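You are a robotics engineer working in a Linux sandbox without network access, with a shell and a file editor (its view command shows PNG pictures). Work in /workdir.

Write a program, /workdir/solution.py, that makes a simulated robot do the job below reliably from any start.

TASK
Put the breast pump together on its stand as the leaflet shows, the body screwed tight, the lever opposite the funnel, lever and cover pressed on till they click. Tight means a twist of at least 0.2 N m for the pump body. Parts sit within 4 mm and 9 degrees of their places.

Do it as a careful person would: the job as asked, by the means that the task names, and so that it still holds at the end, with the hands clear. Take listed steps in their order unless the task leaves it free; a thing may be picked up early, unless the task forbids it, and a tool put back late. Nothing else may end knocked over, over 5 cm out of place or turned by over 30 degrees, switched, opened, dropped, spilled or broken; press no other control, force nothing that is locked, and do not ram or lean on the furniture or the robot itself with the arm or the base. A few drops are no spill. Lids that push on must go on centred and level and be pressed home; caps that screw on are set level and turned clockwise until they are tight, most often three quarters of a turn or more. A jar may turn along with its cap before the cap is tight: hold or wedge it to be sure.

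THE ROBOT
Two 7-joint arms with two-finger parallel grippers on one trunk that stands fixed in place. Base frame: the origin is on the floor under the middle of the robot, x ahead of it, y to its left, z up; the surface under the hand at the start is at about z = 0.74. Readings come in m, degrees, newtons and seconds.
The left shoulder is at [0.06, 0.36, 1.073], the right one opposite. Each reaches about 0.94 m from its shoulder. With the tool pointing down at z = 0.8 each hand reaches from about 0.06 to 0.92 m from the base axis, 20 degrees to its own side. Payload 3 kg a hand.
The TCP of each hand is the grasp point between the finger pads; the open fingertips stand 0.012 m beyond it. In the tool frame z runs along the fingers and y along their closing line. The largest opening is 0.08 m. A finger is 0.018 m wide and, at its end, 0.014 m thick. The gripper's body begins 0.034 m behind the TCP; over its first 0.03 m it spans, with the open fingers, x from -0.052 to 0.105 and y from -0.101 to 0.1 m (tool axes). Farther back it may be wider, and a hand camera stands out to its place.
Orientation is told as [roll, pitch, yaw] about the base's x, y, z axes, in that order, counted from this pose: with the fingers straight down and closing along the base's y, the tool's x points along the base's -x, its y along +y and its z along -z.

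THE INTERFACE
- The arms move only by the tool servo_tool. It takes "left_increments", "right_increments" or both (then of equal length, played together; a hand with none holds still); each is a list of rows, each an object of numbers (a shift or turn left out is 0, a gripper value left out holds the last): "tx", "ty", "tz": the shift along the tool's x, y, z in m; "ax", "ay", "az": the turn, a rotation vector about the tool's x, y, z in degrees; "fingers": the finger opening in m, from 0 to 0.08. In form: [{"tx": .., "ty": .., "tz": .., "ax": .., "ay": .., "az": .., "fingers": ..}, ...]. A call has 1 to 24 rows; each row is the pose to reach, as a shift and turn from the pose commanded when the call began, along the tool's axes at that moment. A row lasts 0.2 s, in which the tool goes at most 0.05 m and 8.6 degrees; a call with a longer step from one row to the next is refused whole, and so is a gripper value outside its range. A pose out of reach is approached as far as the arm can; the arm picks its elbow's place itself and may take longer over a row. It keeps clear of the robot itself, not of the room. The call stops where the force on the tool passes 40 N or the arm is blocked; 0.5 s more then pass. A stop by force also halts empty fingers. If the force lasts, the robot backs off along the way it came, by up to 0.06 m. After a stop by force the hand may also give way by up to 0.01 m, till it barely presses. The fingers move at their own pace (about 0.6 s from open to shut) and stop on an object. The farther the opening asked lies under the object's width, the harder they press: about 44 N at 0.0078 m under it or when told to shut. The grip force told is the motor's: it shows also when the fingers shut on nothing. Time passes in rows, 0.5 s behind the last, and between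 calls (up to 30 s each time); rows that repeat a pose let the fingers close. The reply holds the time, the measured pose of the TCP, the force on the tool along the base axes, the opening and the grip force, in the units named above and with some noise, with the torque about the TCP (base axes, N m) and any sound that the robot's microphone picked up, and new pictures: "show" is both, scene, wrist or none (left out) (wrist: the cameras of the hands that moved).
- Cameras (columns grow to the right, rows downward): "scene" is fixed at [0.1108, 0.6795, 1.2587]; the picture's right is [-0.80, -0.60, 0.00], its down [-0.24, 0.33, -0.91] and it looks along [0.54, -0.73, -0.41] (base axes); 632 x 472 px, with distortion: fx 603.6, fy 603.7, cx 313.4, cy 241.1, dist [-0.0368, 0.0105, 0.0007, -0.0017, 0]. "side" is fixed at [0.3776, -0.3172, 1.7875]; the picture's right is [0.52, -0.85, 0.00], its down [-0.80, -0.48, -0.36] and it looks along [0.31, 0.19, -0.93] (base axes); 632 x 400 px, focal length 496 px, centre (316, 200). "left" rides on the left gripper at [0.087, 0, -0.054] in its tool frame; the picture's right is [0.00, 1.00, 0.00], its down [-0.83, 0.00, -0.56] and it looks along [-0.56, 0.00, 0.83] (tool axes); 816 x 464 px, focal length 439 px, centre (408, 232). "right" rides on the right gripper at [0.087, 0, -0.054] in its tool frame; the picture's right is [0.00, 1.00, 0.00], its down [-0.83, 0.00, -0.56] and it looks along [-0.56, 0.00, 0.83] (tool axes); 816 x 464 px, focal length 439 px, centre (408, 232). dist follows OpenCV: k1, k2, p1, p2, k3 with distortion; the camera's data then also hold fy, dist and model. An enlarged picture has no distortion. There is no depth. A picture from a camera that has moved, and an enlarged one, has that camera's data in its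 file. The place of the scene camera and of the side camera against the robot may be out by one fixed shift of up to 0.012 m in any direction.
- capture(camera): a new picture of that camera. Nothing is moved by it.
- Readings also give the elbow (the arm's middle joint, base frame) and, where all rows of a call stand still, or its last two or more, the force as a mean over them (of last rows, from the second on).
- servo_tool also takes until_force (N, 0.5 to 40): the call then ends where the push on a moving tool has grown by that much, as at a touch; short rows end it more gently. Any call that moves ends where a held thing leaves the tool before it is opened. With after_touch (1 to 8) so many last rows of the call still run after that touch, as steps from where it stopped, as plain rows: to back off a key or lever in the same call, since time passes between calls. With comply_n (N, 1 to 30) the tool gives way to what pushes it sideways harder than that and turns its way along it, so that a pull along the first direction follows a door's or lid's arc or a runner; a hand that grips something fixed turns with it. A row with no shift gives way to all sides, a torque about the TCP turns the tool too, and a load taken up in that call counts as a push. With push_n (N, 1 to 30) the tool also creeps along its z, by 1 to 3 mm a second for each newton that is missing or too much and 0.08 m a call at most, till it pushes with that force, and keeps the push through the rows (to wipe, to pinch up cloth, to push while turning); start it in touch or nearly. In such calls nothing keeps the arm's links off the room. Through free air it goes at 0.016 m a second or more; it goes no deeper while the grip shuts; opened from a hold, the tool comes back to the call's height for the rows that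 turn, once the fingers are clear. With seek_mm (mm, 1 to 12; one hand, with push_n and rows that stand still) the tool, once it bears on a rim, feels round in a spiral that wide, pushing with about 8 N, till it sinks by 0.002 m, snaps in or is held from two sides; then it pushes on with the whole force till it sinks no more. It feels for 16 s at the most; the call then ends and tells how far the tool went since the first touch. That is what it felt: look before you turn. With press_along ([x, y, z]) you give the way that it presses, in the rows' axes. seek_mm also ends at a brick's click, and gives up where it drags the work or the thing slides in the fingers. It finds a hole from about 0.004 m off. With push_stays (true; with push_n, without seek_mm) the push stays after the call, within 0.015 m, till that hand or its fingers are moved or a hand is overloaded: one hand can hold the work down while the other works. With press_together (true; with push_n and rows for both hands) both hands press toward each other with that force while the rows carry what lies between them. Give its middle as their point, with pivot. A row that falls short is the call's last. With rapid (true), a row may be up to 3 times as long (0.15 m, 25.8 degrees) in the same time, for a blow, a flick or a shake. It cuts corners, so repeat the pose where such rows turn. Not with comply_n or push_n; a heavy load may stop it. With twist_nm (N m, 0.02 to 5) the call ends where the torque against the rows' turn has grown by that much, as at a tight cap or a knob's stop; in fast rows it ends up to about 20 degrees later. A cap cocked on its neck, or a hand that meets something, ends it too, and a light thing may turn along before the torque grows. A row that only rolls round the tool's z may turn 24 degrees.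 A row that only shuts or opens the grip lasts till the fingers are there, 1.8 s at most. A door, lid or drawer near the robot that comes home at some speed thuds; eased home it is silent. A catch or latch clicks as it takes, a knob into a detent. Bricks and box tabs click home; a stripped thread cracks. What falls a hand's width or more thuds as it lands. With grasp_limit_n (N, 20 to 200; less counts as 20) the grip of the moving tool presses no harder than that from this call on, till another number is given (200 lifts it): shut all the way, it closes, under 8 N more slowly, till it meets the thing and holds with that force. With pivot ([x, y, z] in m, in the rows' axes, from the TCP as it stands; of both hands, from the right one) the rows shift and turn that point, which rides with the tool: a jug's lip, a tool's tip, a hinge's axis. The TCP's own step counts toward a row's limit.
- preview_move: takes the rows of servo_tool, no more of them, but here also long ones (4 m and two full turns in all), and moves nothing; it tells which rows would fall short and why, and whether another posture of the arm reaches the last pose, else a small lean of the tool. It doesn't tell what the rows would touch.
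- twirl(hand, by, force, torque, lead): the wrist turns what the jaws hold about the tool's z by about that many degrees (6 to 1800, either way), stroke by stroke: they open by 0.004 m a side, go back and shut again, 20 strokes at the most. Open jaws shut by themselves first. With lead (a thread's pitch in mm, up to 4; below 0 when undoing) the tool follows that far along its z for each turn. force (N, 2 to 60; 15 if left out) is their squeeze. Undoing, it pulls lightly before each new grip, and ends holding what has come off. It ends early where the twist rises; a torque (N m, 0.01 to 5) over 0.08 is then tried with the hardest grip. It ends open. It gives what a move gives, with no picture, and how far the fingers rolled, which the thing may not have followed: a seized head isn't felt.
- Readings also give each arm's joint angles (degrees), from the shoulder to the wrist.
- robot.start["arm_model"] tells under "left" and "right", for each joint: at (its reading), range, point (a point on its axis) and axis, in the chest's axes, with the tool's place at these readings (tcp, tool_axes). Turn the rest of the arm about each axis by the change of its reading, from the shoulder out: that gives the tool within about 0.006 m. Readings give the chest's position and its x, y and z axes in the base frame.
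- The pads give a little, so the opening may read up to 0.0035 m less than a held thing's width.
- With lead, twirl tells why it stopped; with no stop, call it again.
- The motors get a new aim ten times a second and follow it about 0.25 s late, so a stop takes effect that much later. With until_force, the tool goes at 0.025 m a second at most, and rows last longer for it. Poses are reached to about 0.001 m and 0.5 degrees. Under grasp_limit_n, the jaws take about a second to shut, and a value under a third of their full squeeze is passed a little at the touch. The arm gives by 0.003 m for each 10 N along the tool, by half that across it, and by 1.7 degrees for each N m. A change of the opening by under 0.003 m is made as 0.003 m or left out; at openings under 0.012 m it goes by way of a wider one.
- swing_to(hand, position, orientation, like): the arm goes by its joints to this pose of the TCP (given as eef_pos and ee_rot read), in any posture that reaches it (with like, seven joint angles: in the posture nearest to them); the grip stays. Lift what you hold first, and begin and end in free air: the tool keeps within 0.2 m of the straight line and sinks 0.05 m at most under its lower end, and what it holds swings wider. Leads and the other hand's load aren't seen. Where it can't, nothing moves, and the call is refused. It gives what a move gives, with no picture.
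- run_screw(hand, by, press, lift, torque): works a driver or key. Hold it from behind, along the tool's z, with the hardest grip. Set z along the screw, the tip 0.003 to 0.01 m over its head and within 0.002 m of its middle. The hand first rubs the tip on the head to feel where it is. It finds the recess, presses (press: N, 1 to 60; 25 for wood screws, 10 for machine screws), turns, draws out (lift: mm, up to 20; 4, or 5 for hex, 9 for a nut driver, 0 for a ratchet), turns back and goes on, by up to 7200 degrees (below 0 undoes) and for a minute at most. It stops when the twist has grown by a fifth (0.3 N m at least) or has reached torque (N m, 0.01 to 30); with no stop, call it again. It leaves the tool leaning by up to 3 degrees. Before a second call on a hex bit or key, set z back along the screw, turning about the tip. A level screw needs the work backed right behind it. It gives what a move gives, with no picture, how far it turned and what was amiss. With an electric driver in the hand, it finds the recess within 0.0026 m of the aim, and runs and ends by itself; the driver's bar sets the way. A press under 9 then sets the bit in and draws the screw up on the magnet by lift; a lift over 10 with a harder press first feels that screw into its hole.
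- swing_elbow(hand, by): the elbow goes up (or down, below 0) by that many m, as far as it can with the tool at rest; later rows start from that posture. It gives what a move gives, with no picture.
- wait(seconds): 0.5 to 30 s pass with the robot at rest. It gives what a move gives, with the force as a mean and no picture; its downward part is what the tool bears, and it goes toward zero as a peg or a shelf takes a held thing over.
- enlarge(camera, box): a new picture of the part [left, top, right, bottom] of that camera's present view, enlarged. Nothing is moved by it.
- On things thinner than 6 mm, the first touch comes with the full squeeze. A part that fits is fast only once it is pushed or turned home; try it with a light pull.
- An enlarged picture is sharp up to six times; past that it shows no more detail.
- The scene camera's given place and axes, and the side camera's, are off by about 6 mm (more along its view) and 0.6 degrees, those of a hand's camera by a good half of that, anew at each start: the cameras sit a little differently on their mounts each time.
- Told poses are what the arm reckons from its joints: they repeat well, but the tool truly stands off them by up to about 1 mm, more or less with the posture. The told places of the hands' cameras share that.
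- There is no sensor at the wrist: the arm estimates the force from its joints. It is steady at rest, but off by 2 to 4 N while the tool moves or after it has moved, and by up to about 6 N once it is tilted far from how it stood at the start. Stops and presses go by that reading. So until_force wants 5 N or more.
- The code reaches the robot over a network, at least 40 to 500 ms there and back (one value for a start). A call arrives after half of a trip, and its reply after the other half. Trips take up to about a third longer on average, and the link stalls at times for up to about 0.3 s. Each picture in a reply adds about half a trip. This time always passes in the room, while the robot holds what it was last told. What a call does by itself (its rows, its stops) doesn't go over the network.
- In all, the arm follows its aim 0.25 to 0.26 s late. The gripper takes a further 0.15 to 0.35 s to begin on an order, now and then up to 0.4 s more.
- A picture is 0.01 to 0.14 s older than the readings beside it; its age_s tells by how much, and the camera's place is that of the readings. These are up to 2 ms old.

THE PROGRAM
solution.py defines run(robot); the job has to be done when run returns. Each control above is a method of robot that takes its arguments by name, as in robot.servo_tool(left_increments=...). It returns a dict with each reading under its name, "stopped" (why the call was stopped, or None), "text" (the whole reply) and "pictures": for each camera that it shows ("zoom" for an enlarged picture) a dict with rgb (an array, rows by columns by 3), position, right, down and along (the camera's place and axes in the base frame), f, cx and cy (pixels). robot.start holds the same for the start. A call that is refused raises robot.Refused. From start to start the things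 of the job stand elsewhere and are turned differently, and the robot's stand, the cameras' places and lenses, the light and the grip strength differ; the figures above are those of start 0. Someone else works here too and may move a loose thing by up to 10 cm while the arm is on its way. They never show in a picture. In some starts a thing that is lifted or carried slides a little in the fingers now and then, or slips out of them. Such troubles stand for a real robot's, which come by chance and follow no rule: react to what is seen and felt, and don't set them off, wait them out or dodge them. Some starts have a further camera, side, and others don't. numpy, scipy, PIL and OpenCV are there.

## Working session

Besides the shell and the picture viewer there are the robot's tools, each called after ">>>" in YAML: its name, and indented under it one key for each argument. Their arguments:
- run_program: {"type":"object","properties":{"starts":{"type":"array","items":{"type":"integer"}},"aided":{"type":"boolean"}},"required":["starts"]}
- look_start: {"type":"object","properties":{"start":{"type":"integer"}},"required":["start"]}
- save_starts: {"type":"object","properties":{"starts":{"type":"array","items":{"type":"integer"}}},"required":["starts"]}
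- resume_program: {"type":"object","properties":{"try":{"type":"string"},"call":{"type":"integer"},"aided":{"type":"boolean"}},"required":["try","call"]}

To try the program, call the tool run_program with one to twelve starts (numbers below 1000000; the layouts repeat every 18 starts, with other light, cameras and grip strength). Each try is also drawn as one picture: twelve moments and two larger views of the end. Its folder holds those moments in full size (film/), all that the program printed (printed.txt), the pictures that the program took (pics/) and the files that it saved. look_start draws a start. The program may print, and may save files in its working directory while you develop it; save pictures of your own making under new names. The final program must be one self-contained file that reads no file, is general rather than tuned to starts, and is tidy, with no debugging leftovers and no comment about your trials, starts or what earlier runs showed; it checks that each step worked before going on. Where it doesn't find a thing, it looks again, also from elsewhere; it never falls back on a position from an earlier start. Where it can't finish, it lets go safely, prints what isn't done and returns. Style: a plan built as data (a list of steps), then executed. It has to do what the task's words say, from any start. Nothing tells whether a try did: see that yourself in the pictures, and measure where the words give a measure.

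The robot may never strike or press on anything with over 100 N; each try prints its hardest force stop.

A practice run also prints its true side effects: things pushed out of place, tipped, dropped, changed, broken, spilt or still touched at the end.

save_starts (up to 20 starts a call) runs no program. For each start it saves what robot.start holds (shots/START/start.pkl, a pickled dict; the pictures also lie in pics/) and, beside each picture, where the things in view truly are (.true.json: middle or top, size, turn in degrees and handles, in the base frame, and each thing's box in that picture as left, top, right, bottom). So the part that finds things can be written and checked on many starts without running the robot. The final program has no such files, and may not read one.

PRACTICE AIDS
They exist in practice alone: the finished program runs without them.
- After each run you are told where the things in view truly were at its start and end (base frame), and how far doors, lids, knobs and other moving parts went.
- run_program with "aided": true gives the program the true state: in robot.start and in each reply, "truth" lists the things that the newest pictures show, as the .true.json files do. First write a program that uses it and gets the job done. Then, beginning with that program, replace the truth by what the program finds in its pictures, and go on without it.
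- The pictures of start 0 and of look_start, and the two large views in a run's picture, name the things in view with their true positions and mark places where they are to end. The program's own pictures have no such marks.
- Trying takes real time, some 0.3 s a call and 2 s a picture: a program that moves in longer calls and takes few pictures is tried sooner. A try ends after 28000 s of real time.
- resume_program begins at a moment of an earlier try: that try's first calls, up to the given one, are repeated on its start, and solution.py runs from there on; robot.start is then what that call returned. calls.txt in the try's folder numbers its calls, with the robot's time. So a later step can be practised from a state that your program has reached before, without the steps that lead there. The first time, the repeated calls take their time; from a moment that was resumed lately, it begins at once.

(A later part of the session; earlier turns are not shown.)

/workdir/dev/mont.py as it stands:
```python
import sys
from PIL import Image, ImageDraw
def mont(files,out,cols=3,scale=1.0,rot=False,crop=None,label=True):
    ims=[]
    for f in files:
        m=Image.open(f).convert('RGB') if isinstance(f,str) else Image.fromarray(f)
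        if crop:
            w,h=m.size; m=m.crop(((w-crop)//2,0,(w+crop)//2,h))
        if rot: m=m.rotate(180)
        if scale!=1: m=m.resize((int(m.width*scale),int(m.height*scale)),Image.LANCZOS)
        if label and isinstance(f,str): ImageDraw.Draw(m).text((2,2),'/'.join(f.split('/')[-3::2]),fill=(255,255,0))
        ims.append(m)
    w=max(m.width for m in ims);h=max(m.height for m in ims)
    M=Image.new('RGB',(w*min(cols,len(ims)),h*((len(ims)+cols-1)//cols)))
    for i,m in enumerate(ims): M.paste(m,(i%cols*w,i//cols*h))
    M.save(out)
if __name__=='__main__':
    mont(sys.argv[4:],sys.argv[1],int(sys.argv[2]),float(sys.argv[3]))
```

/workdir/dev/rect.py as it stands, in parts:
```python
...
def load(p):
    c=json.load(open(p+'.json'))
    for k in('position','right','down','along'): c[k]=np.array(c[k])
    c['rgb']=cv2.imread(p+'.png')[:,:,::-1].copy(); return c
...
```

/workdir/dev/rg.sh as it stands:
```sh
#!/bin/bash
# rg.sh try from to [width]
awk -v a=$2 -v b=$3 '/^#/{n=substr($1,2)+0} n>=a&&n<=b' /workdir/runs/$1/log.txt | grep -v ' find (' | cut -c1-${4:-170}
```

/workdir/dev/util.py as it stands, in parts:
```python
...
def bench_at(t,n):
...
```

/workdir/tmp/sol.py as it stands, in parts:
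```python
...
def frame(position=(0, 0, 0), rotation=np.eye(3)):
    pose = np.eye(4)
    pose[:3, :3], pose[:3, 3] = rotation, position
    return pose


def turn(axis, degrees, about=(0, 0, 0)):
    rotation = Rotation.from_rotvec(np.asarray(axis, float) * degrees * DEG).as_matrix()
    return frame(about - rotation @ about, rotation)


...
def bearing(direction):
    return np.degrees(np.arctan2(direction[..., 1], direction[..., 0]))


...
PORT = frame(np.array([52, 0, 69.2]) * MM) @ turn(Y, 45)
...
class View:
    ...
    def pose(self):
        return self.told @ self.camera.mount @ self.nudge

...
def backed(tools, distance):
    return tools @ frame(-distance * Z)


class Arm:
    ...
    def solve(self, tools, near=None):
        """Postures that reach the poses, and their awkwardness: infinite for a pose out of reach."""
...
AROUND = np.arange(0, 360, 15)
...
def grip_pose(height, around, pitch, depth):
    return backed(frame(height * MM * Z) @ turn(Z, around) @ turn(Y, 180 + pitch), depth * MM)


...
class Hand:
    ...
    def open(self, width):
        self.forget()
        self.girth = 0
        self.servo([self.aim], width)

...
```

```bash
cd /workdir && dev/rg.sh 049_start109 425 447 200; dev/rg.sh 049_start109 447 634 200 | grep "measure\|STEP\|survey\|aside" | cut -c1-150; cat > dev/t40.py <<'E'
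from util import *
j=bench_at('049_start109',634); h=j.hands[0]
st,S=pickle.load(open('runs/049_start109/states.pkl','rb'))
last=None
for n in sorted(S):
    if 'body' in S[n]['pump'] and n>425 and n<700:
        b=bearing(S[n]['things']['body'][:3,0])
        if last is None or abs(b-last)>2: print(n,round(b,1)); last=b
body=j.things['body']
for hand in j.hands:
  for b in range(0,360,15):
    port=frame(body.pose[:3,3])@turn(Z,b+5)@PORT
    tools=np.array([port@grip_pose(47,a,0,0) for a in AROUND])
    q,c=hand.arm.solve(tools); q2,c2=hand.arm.solve(backed(tools,.1),q)
    print(hand.name,b+5,np.isfinite(c).sum(),np.isfinite(c2).sum(),np.sort(c+c2)[1].round(1),q[np.argmin(c)].round(),q2[np.argmin(c)].round())
E
python3 dev/t40.py
```

```text
#428 788s watch right 0.547 [0.5 -0.22 1.07] [0 -20.7 120]
#432 792s review body 0.674 (0.662) [-0.29 0.4 0.56] 0.998 v432.jpg
#432 792s STEP face body 0
#432 792s face 4.44 left 200 135
#438 812s glance (0.632) [-0.34 0.47 -0.62] [-0.5 -0.12 -0.02] [0 0 0] v438.jpg
#441 818s grip 49.3 50 [0.37 -0.44 -0.43] 29.4
#442 820s stroke -64.8 [-1 0.1 -0.8] [0.01 -0.04 -0.15] [50.2 12 0.1 130.8 -0.2 37.3 -109.5]
#446 824s glance (0.624) [0.13 0.01 -0.58] [-0.12 0.01 -0.1] [0 0 0] v446.jpg
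#446 824s STEP insert diaphragm 0
#446 824s fetch diaphragm left 7.66 0.0364 [3 -1.7 0.9] [-0.43 0.25 0.87] (0.214 0.346)
#455 840s TEXT servo_tool stopped in row 3 (left hand): the held thing left the tool; the commanded pose is now the measured one
#498 898s survey leaflet(956 121 873 0) block(610 376 751 0) post(645 -172 787 0) stand(401 -49 763 0) bottle(401 -49 799 0) valve(401 -49 845 0) body
#498 898s STEP insert diaphragm 1
#532 982s measure (0.634) pump [-0.47 -0.17 -0.65] [0.19 0.09 0.09] 0.112 hold [-1.17 0 0.32] v532.jpg
#535 986s measure (0.627) pump [0.19 -0.08 -0.35] [-0.01 -0 -0.05] 0.102 hold [0.47 0.08 -0.13] v535.jpg
#543 998s measure (0.621) pump [-0.33 -0.67 -1.23] [-0.1 -0.1 14.7] 0.0172 hold [-0.59 -0.11 -0.49] v543.jpg
#548 1004s STEP insert stem 0
#567 1034s measure (0.622) pump [0.39 0.37 0.01] [-0.02 -0.17 0.23] 0.154 hold [1.7 0.9 2.5] v567.jpg
#570 1037s measure (0.64) pump [-0.07 -0.29 -0.24] [0.01 0.02 0.03] 0.135 hold [0.59 -0.02 -0.38] v570.jpg
#576 1047s measure (0.656) pump [0.17 0.35 -0.05] [0 0.04 0.12] 0.0896 hold [-0.71 -0 0.63] v576.jpg
#581 1053s STEP insert lever 0
#618 1122s measure (0.648) pump [-0.05 -0.39 0.28] [-0.13 0.17 -0.29] 0.32 hold [-0.22 0.33 -0.05] v618.jpg
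#621 1127s measure (0.652) pump [-0.18 -0.33 0.14] [-0.03 0.08 0] 0.25 hold [0.36 -0.62 -0.12] v621.jpg
#634 1150s STEP insert funnel 0
426 123.5
432 135.2
442 -160.0
543 -145.5
left 5 21 22 1.3 [ 29.  37.   6.  87.  23.  93. -41.] [ 26.  47.   6.  60.  22. 110. -37.]
left 20 21 21 0.7 [ 25.  29.   6. 100.  31.  83. -51.] [ 22.  33.   5.  83.  29.  97. -48.]
left 35 21 21 0.6 [ 24.  22.   6. 113.  40.  73. -47.] [ 19.  21.   3. 102.  36.  86. -45.]
left 50 21 21 0.7 [ 24.  14.   5. 125.  49.  63. -43.] [ 19.  10.   1. 119.  43.  75. -41.]
left 65 21 21 1.1 [ 26.   7.   4. 136.  61.  53. -41.] [ 21.  -1.  -2. 134.  51.  64. -36.]
left 80 21 21 1.9 [ 31.   0.   3. 145.  75.  42. -38.] [ 26. -13.  -3. 148.  60.  52. -30.]
left 95 21 21 3.4 [ 38.  -4.   3. 151.  94.  30. -38.] [ 33. -24.  -2. 160.  71.  37. -21.]
left 110 21 20 5.7 [ 44.  -6.   6. 151. 119.  17. -45.] [ 44. -31.   1. 167.  86.  18. -13.]
left 125 0 0 inf [  39.    2.    4.  168.  -14.  -27. -177.] [  41.  -29.  -14.  168.  -54.  -16. -150.]
left 140 0 0 inf [ -38.  -29.   89.  167.  -24.  -27. -132.] [  23.  -38.   23.  168.  -51.  -11. -119.]
left 155 21 21 5.0 [  50.   -6.    4.  152. -109.   21.  -48.] [ 54. -30.   7. 166. -77.  22. -76.]
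left 170 22 21 3.0 [ 57.  -3.   5. 149. -86.  34. -52.] [ 62. -20.  11. 156. -64.  40. -67.]
left 185 21 21 1.9 [ 63.   2.   5. 142. -70.  46. -51.] [ 68.  -9.  11. 143. -56.  56. -58.]
left 200 21 21 1.3 [ 67.   9.   4. 132. -58.  58. -48.] [ 72.   3.   9. 129. -49.  69. -52.]
left 215 21 21 1.1 [ 70.  17.   3. 120. -48.  68. -44.] [ 74.  14.   6. 113. -42.  80. -47.]
left 230 21 21 1.1 [ 70.  24.   1. 108. -39.  78. -40.] [ 74.  26.   4.  95. -36.  91. -43.]
left 245 21 21 1.2 [ 68.  32.   0.  95. -31.  88. -51.] [ 72.  37.   1.  75. -29. 103. -54.]
left 260 21 21 2.4 [ 65.  40.  -0.  81. -24.  97. -45.] [ 69.  53.  -1.  48. -24. 117. -50.]
left 275 22 0 inf [ 61.  47.  -0.  68. -17. 106. -38.] [ 66.  72. -10.  40. -13. 139. -48.]
left 290 21 0 inf [ 57.  53.   0.  56. -10. 114. -44.] [ 59.  86. -11.  40.  -9. 161. -56.]
left 305 21 0 inf [ 51.  57.   1.  49.  -3. 119. -48.] [ 53.  93.  -3.  40.  -5. 171. -55.]
left 320 21 0 inf [ 45.  56.   3.  51.   3. 117. -52.] [ 46.  91.   7.  40.   4. 169. -46.]
left 335 21 0 inf [ 39.  51.   5.  61.  10. 111. -41.] [ 39.  82.  13.  40.   8. 155. -32.]
left 350 21 0 inf [ 34.  44.   6.  73.  17. 103. -48.] [ 31.  67.  12.  40.  13. 130. -40.]
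right 5 21 21 1.0 [ 26.  32.   5.  95.  16.  96. -39.] [ 24.  41.   4.  68.  15. 113. -36.]
right 20 21 21 1.7 [ 31.  36.   4.  88.   9. 101. -46.] [ 31.  49.   4.  53.   8. 121. -44.]
right 35 21 21 3.2 [ 37.  38.   3.  84.   2. 104. -40.] [ 38.  56.   3.  41.   2. 128. -39.]
right 50 21 21 3.2 [ 43.  38.   2.  84.  -5. 104. -49.] [ 45.  56.   2.  41.  -5. 128. -50.]
right 65 21 21 1.8 [ 49.  35.   1.  88. -11. 101. -42.] [ 51.  49.   1.  54. -11. 121. -45.]
right 80 21 22 1.2 [ 54.  31.   1.  95. -18.  96. -50.] [ 57.  41.   1.  69. -17. 113. -52.]
right 95 21 21 1.0 [ 58.  26.   1. 104. -25.  89. -41.] [ 61.  32.   2.  84. -23. 104. -43.]
right 110 21 21 0.9 [ 61.  20.   2. 114. -32.  82. -47.] [ 65.  23.   4.  99. -29.  95. -49.]
right 125 21 21 1.0 [ 63.  13.   3. 125. -40.  74. -52.] [ 67.  13.   6. 113. -35.  87. -54.]
right 140 21 21 1.2 [ 63.   6.   4. 136. -49.  65. -41.] [ 67.   3.   9. 128. -41.  77. -44.]
right 155 21 21 1.7 [ 61.  -2.   6. 146. -59.  55. -45.] [ 66.  -9.  12. 143. -46.  67. -51.]
right 170 21 21 2.8 [ 56.  -9.   7. 156. -72.  44. -48.] [ 63. -23.  13. 157. -52.  55. -59.]
right 185 21 0 inf [ 50. -15.   6. 162. -89.  32. -50.] [ 61. -37.  10. 168. -58.  41. -72.]
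right 200 0 0 inf [ -14.  -42.   69.  168.  -29.  -21. -106.] [  62.  -82.    7.  168.  -37.   40. -113.]
right 215 0 0 inf [  48.   -8.    8.  168.   23.  -27. -183.] [  64.  -93.   50.  168.   42.   50. -169.]
right 230 0 0 inf [  28.   -8.   -1.  168.  -27.  -27. -175.] [  15.  -93.  -58.  168.  -48.   54. -194.]
right 245 21 0 inf [ 33. -18.   7. 164. 113.  22. -43.] [ 19. -66.   8. 168.  63.  39.   6.]
right 260 21 0 inf [ 27. -15.   1. 162.  89.  34. -40.] [ 18. -36.  -5. 168.  61.  44. -21.]
right 275 21 21 2.4 [ 21.  -9.   0. 155.  72.  46. -42.] [ 14. -21.  -7. 156.  54.  57. -32.]
right 290 21 21 1.2 [ 17.  -1.   1. 146.  59.  56. -45.] [ 11.  -8.  -5. 142.  47.  68. -40.]
right 305 21 21 0.7 [ 15.   6.   3. 135.  48.  65. -49.] [ 10.   3.  -2. 128.  40.  77. -46.]
right 320 22 21 0.6 [ 15.  13.   4. 125.  38.  73. -38.] [ 11.  13.   0. 113.  34.  86. -36.]
right 335 21 21 0.6 [ 18.  20.   4. 114.  30.  81. -42.] [ 14.  23.   2.  98.  27.  95. -40.]
right 350 21 21 0.7 [ 21.  26.   5. 104.  23.  89. -47.] [ 18.  32.   4.  83.  21. 104. -45.]
```

```bash
cd /workdir && wc -l src/*.py && cat src/e_arm.py
```

```text
   327 src/a_geometry.py
    58 src/b_shapes.py
   181 src/c_fit.py
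   182 src/d_find.py
   230 src/e_arm.py
   187 src/f_hand.py
   254 src/g_scene.py
   219 src/h_fetch.py
   491 src/i_job.py
    50 src/z_plan.py
  2179 total
# ------------------------------------------------------------------ reach and clearance

FINGERS_DOWN = np.diag([-1.0, 1.0, -1.0])
EASY = np.array([0, 0, 0, 110, 0, 55, -45.0])
FUSS = np.array([1 / 150, 0, 1 / 45, 1 / 150, 1 / 90, 1 / 90, 1 / 220])


def tool_pose(position, angles=(0, 0, 0)):
    return frame(position, Rotation.from_euler("xyz", angles, degrees=True).as_matrix() @ FINGERS_DOWN)


def tool_angles(pose):
    return Rotation.from_matrix(pose[:3, :3] @ FINGERS_DOWN).as_euler("xyz", degrees=True)


def backed(tools, distance):
    return tools @ frame(-distance * Z)


class Arm:
    """The arm's kinematics, for stacks of postures in degrees."""
    # The forearm bows toward the robot's middle: spheres by their distance from the wrist, offset and radius, in mm.
    FOREARM = np.array([(320, 0, 65), (260, 0, 62), (200, 25, 60), (140, 72, 45), (70, 88, 45), (0, 80, 55), (0, 40, 55),
                        (0, 0, 55)]) * MM
    RADII = np.r_[0.125, 0.09, 0.07, 0.065, 0.065, FOREARM[:, 2], 0.052, 0.052, 0.052]

    def __init__(self, model, chest):
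        self.at = np.array(model["at"], float)
        self.low, self.high = np.array(model["range"], float).T + [[6], [-6]]
        self.low[3] = max(self.low[3], 40)
        self.points, self.axes = carry(chest, np.array(model["point"])), unit(np.array(model["axis"]) @ chest[:3, :3].T)
        self.tool = chest @ frame(model["tcp"], Rotation.from_matrix(np.transpose(model["tool_axes"])).as_matrix())
        self.roll = np.sign(self.axes[6] @ self.tool[:3, 2])

    def chain(self, joints):
        pose = np.tile(np.eye(4), (len(joints), 1, 1))
        points, axes = [], []
        for point, axis, change in zip(self.points, self.axes, (joints - self.at).T * DEG):
            points.append(spot(pose, point))
            axes.append(pose[:, :3, :3] @ axis)
            spin = np.zeros((4, 4))
            spin[:3] = np.c_[np.cross(np.eye(3), axis), np.cross(point, axis)]
            pose = pose @ (np.eye(4) + np.multiply.outer(np.sin(change), spin)
                           + np.multiply.outer(1 - np.cos(change), spin @ spin))
        return np.stack(points, 1), np.stack(axes, 1), pose @ self.tool

    def tools(self, joints):
        return self.chain(joints)[2]

    def roll_room(self, joints, way):
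        """How many degrees the wrist can still roll: way is 1 for clockwise, as seen along the tool, or -1."""
        return self.high[6] - joints[..., 6] if way * self.roll > 0 else joints[..., 6] - self.low[6]

    def spheres(self, joints):
        points, axes, tools = self.chain(joints)
        shoulder, bend, elbow, wrist = (points[:, k] for k in (0, 2, 3, 5))
        forearm = unit(axes[:, 4] * ((elbow - wrist) * axes[:, 4]).sum(1, keepdims=True))
        inward = -np.sign(self.points[0, 1]) * axes[:, 5]
        return np.stack([shoulder, (shoulder + bend) / 2, bend, elbow - 0.05 * axes[:, 3], elbow + 0.05 * axes[:, 3]]
                        + [wrist + along * forearm + aside * inward for along, aside, _ in self.FOREARM]
                        + [spot(tools, -back * Z) for back in (0.16, 0.2, 0.24)], 1)

    def gaps(self, joints, cloud):
        """For each posture, the least distance from the arm's links to a cloud of points."""
        return (cKDTree(cloud).query(self.spheres(joints))[0] - self.RADII).min(1)

    def solve(self, tools, near=None):
        """Postures that reach the poses, and their awkwardness: infinite for a pose out of reach."""
        joints = np.array(np.broadcast_to(EASY if near is None else near, (len(tools), 7)), float)
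        if not len(tools):
            return joints, np.zeros(0)
        if near is None:
            joints[:, 0] = bearing(spot(tools, -0.2 * Z) - self.points[0]) * np.sign(self.axes[0, 2])
        for lap in range(45 if near is None else 12):
            points, axes, now = self.chain(joints)
            swing = Rotation.from_matrix(tools[:, :3, :3] @ np.swapaxes(now[:, :3, :3], 1, 2)).as_rotvec()
            miss = np.c_[(tools - now)[:, :3, 3] / 0.3, swing]
            slopes = np.concatenate([np.cross(axes, now[:, None, :3, 3] - points) / 0.3, axes], axis=2)
            wish = (EASY - joints) * FUSS ** 2 * 1200 * DEG * (near is None and lap < 38)
            wish[:, 6] = 0
            rest = miss - np.einsum("nji,nj->ni", slopes, wish)
            pull = np.linalg.solve(np.swapaxes(slopes, 1, 2) @ slopes + 0.003 * np.eye(6), rest[..., None])
            step = (wish + (slopes @ pull)[..., 0]) / DEG
            step *= np.minimum(1, 20 / (np.abs(step).max(1, keepdims=True) + 1e-9))
            if near is None and lap < 3:
                step = np.outer((swing * axes[:, 6]).sum(1) / DEG, np.eye(7)[6])
            joints[:, :6] = np.clip(joints + step, self.low, self.high)[:, :6]
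            joints[:, 6] += step[:, 6]
            if near is None:
                joints[:, 6] = EASY[6] + wrap(joints[:, 6] - EASY[6])
        spare = np.minimum(joints - self.low, self.high - joints)
        cost = (((joints - EASY) * FUSS) ** 2).sum(1) + 2 * np.exp(-np.abs(spare) / 10).sum(1)
        return joints, np.where((norm(miss) < 0.004) & (spare[:, 6] >= 0), cost, np.inf)

    def toward(self, tool, near, shift):
        """A pose shifted as far along a way as the arm reaches, and the posture there."""
        tools = np.array([frame(share * shift) @ tool for share in np.linspace(1, 0, 11)])
        joints, costs = self.solve(tools, near)
        k = np.argmax(np.r_[np.isfinite(costs[:-1]), True])
        return tools[k], joints[k]

    def behind(self, tool, near, distance):
        return self.toward(tool, near, -distance * tool[:3, 2])


def finger_room(tools, widths, cloud):
    """The least distances from the fingers, and from the rest of the gripper, to a cloud of points."""
    room = np.full((2, len(tools)), 0.05)
    widths = np.broadcast_to(widths, len(tools))
    for k, back in enumerate(inv(tools)):
        local = carry(back, cloud)
        local = local[(local[:, 2] < 0.03) & (np.abs(local[:, 1]) < 0.15)]
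        if len(local):
            room[1, k] = PALM.field(local).min()
            local[:, 1] = np.abs(local[:, 1]) - widths[k] / 2
            room[0, k] = FINGER.field(local).min()
    return room


def table_room(tools, widths):
    """The heights over the table of the fingers, and of the rest of the gripper."""
    up, height = tools[:, 2, :3].copy(), tools[:, 2, 3] - TABLE
    palm = (up @ np.vstack(PALM.chunks).T).min(1)
    up[:, 1] = -np.abs(up[:, 1])
    return height + [(up @ np.vstack(FINGER.chunks).T).min(1) + up[:, 1] * widths / 2, palm]


def thinned(points, spacing):
    return points[np.unique((points / spacing).round() @ (1, 1e4, 1e8), return_index=True)[1]]


# ------------------------------------------------------------------ ways to hold the parts

AROUND = np.arange(0, 360, 15)
SPINS = np.array([turn(Z, around) for around in np.arange(0, 360, 7.5)])
ANY_PITCH = tuple(range(-165, 181, 15))
ACROSS = tuple(pitch for pitch in ANY_PITCH if 60 <= abs(pitch) <= 120)


def grip_pose(height, around, pitch, depth):
    return backed(frame(height * MM * Z) @ turn(Z, around) @ turn(Y, 180 + pitch), depth * MM)


@dataclass
class Band:
    """A girdle by which a part can be held, in mm. Up to `seat` degrees of pitch it serves to fit the part.

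    The fingers close across the girdle or, if `rim` gives its radius, on its two faces. They keep `berth` steps
    of SPINS away from what juts out of it.
    """
    height: float
    width: float
    seat: float = -1
    cost: float = 0
    depths: tuple = (3.5, 7)
    place: np.ndarray = field(default_factory=lambda: np.eye(4))
    play: float = 1.5
    pitches: tuple = ANY_PITCH
    rim: float = 0
    berth: int = 0

    def poses(self, pitch, depth):
        if self.rim:
            edge = frame((self.rim * MM, 0, self.height * MM)) @ turn(X, 90 * np.sign(pitch))
            return SPINS @ edge @ grip_pose(0, 0, abs(pitch), depth)
        return self.place @ SPINS @ grip_pose(self.height, 0, pitch, depth)


def on_handle(x, z, lean, cost=1.5):
    place = frame(np.array([x, 0, z]) * MM) @ turn(Y, lean)
    return Band(0, 8.2, cost=cost, depths=(5, 8), place=place, play=2.5, pitches=ACROSS)


def on_rim(radius, low, high, cost=1.5):
    return Band((low + high) / 2, high - low, cost=cost, depths=(0, 6), pitches=ACROSS, rim=radius)


BANDS = {
    "stand": [Band(35, 64, seat=45)],
    "bottle": [Band(88.5, 37, seat=30), Band(59, 53, seat=60, cost=0.5), Band(40, 53), Band(15, 53, cost=0.3)],
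    "valve": [Band(20, 16, seat=30, depths=(7, 8.5)), Band(13, 36, cost=0.5), Band(5, 30.4, cost=0.3)],
    "body": [Band(66, 50, seat=0), Band(64, 50, cost=0.2), Band(8.5, 46.8), Band(35, 26, cost=0.2),
             Band(-10, 26.8, cost=0.6, place=PORT), on_rim(21, 0, 18), on_rim(21, 57, 80)],
    "diaphragm": [Band(20.5, 43, seat=15, depths=(8.5,)), Band(20, 43), Band(7, 36.4, cost=0.3)],
    "stem": [Band(34, 12, seat=45), Band(20, 12, cost=0.2), Band(1.5, 26.6, cost=1)],
    "lever": [Band(11, 51, seat=0, berth=2), on_handle(-59.5, -25, 9), on_handle(-61, -40, 0), on_handle(-60.5, -52, 0),
              on_handle(-62, -63, 11, 2), on_handle(-62, -63, 23, 3), on_handle(-53, -1, 26, 2),
              on_handle(-61, -40, -12, 2.5), on_rim(23, 0, 22.8, 0)],
    "funnel": [Band(56.5, 55.8, seat=0, depths=(8.5,)), Band(52, 59.8, cost=1.2), Band(20, 25), Band(9, 19.6, cost=0.3)],
    "cushion": [Band(41, 48.8, seat=15, depths=(8.5,)), Band(41, 48.8, cost=0.5), Band(7, 13.6, cost=0.3)],
    "cover": [Band(17, 18, seat=15, depths=(5.5, 7.5)), Band(20, 18, cost=0.3), Band(7, 62, cost=0.5, depths=(7, 9.5))],
}


@dataclass
class Grasps:
    """Tool poses in a part's axes. They come in runs that differ only by the turn round the band."""
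    poses: np.ndarray
    widths: np.ndarray
    costs: np.ndarray
    seating: np.ndarray


def opened(width):
    return np.minimum(width + 14 * MM, 0.08)


def eased(width):
    return np.minimum(width + 8 * MM, 0.08)


@cache
def grasps_of(name):
    shape, runs = SHAPES[name], []
    for band_ in BANDS[name]:
        for pitch, depth in itertools.product(band_.pitches, band_.depths):
            poses = band_.poses(pitch, depth)
            tried, width = poses[:1] if shape.round else poses, band_.width * MM
            fits = finger_room(tried, width + 2 * band_.play * MM, shape.points)[0] > 0
            for back in (0, 0.012, 0.03):
                room = finger_room(backed(tried[fits], back), opened(width), shape.points)
                fits[fits] = (room[0] > 0) & (room[1] > 4 * MM)
            fits = ndimage.minimum_filter1d(fits, 1 + 2 * band_.berth, mode="wrap")
            cost = np.where(fits, band_.cost + 0.1 * (depth - band_.depths[0]), np.inf)
            seating = (pitch / 20) ** 2 if abs(pitch) <= band_.seat else np.inf
            if fits.any():
                runs.append((poses, *(np.full(len(poses), value) for value in (width, cost, seating))))
    return Grasps(*(np.concatenate(column) for column in zip(*runs)))
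```

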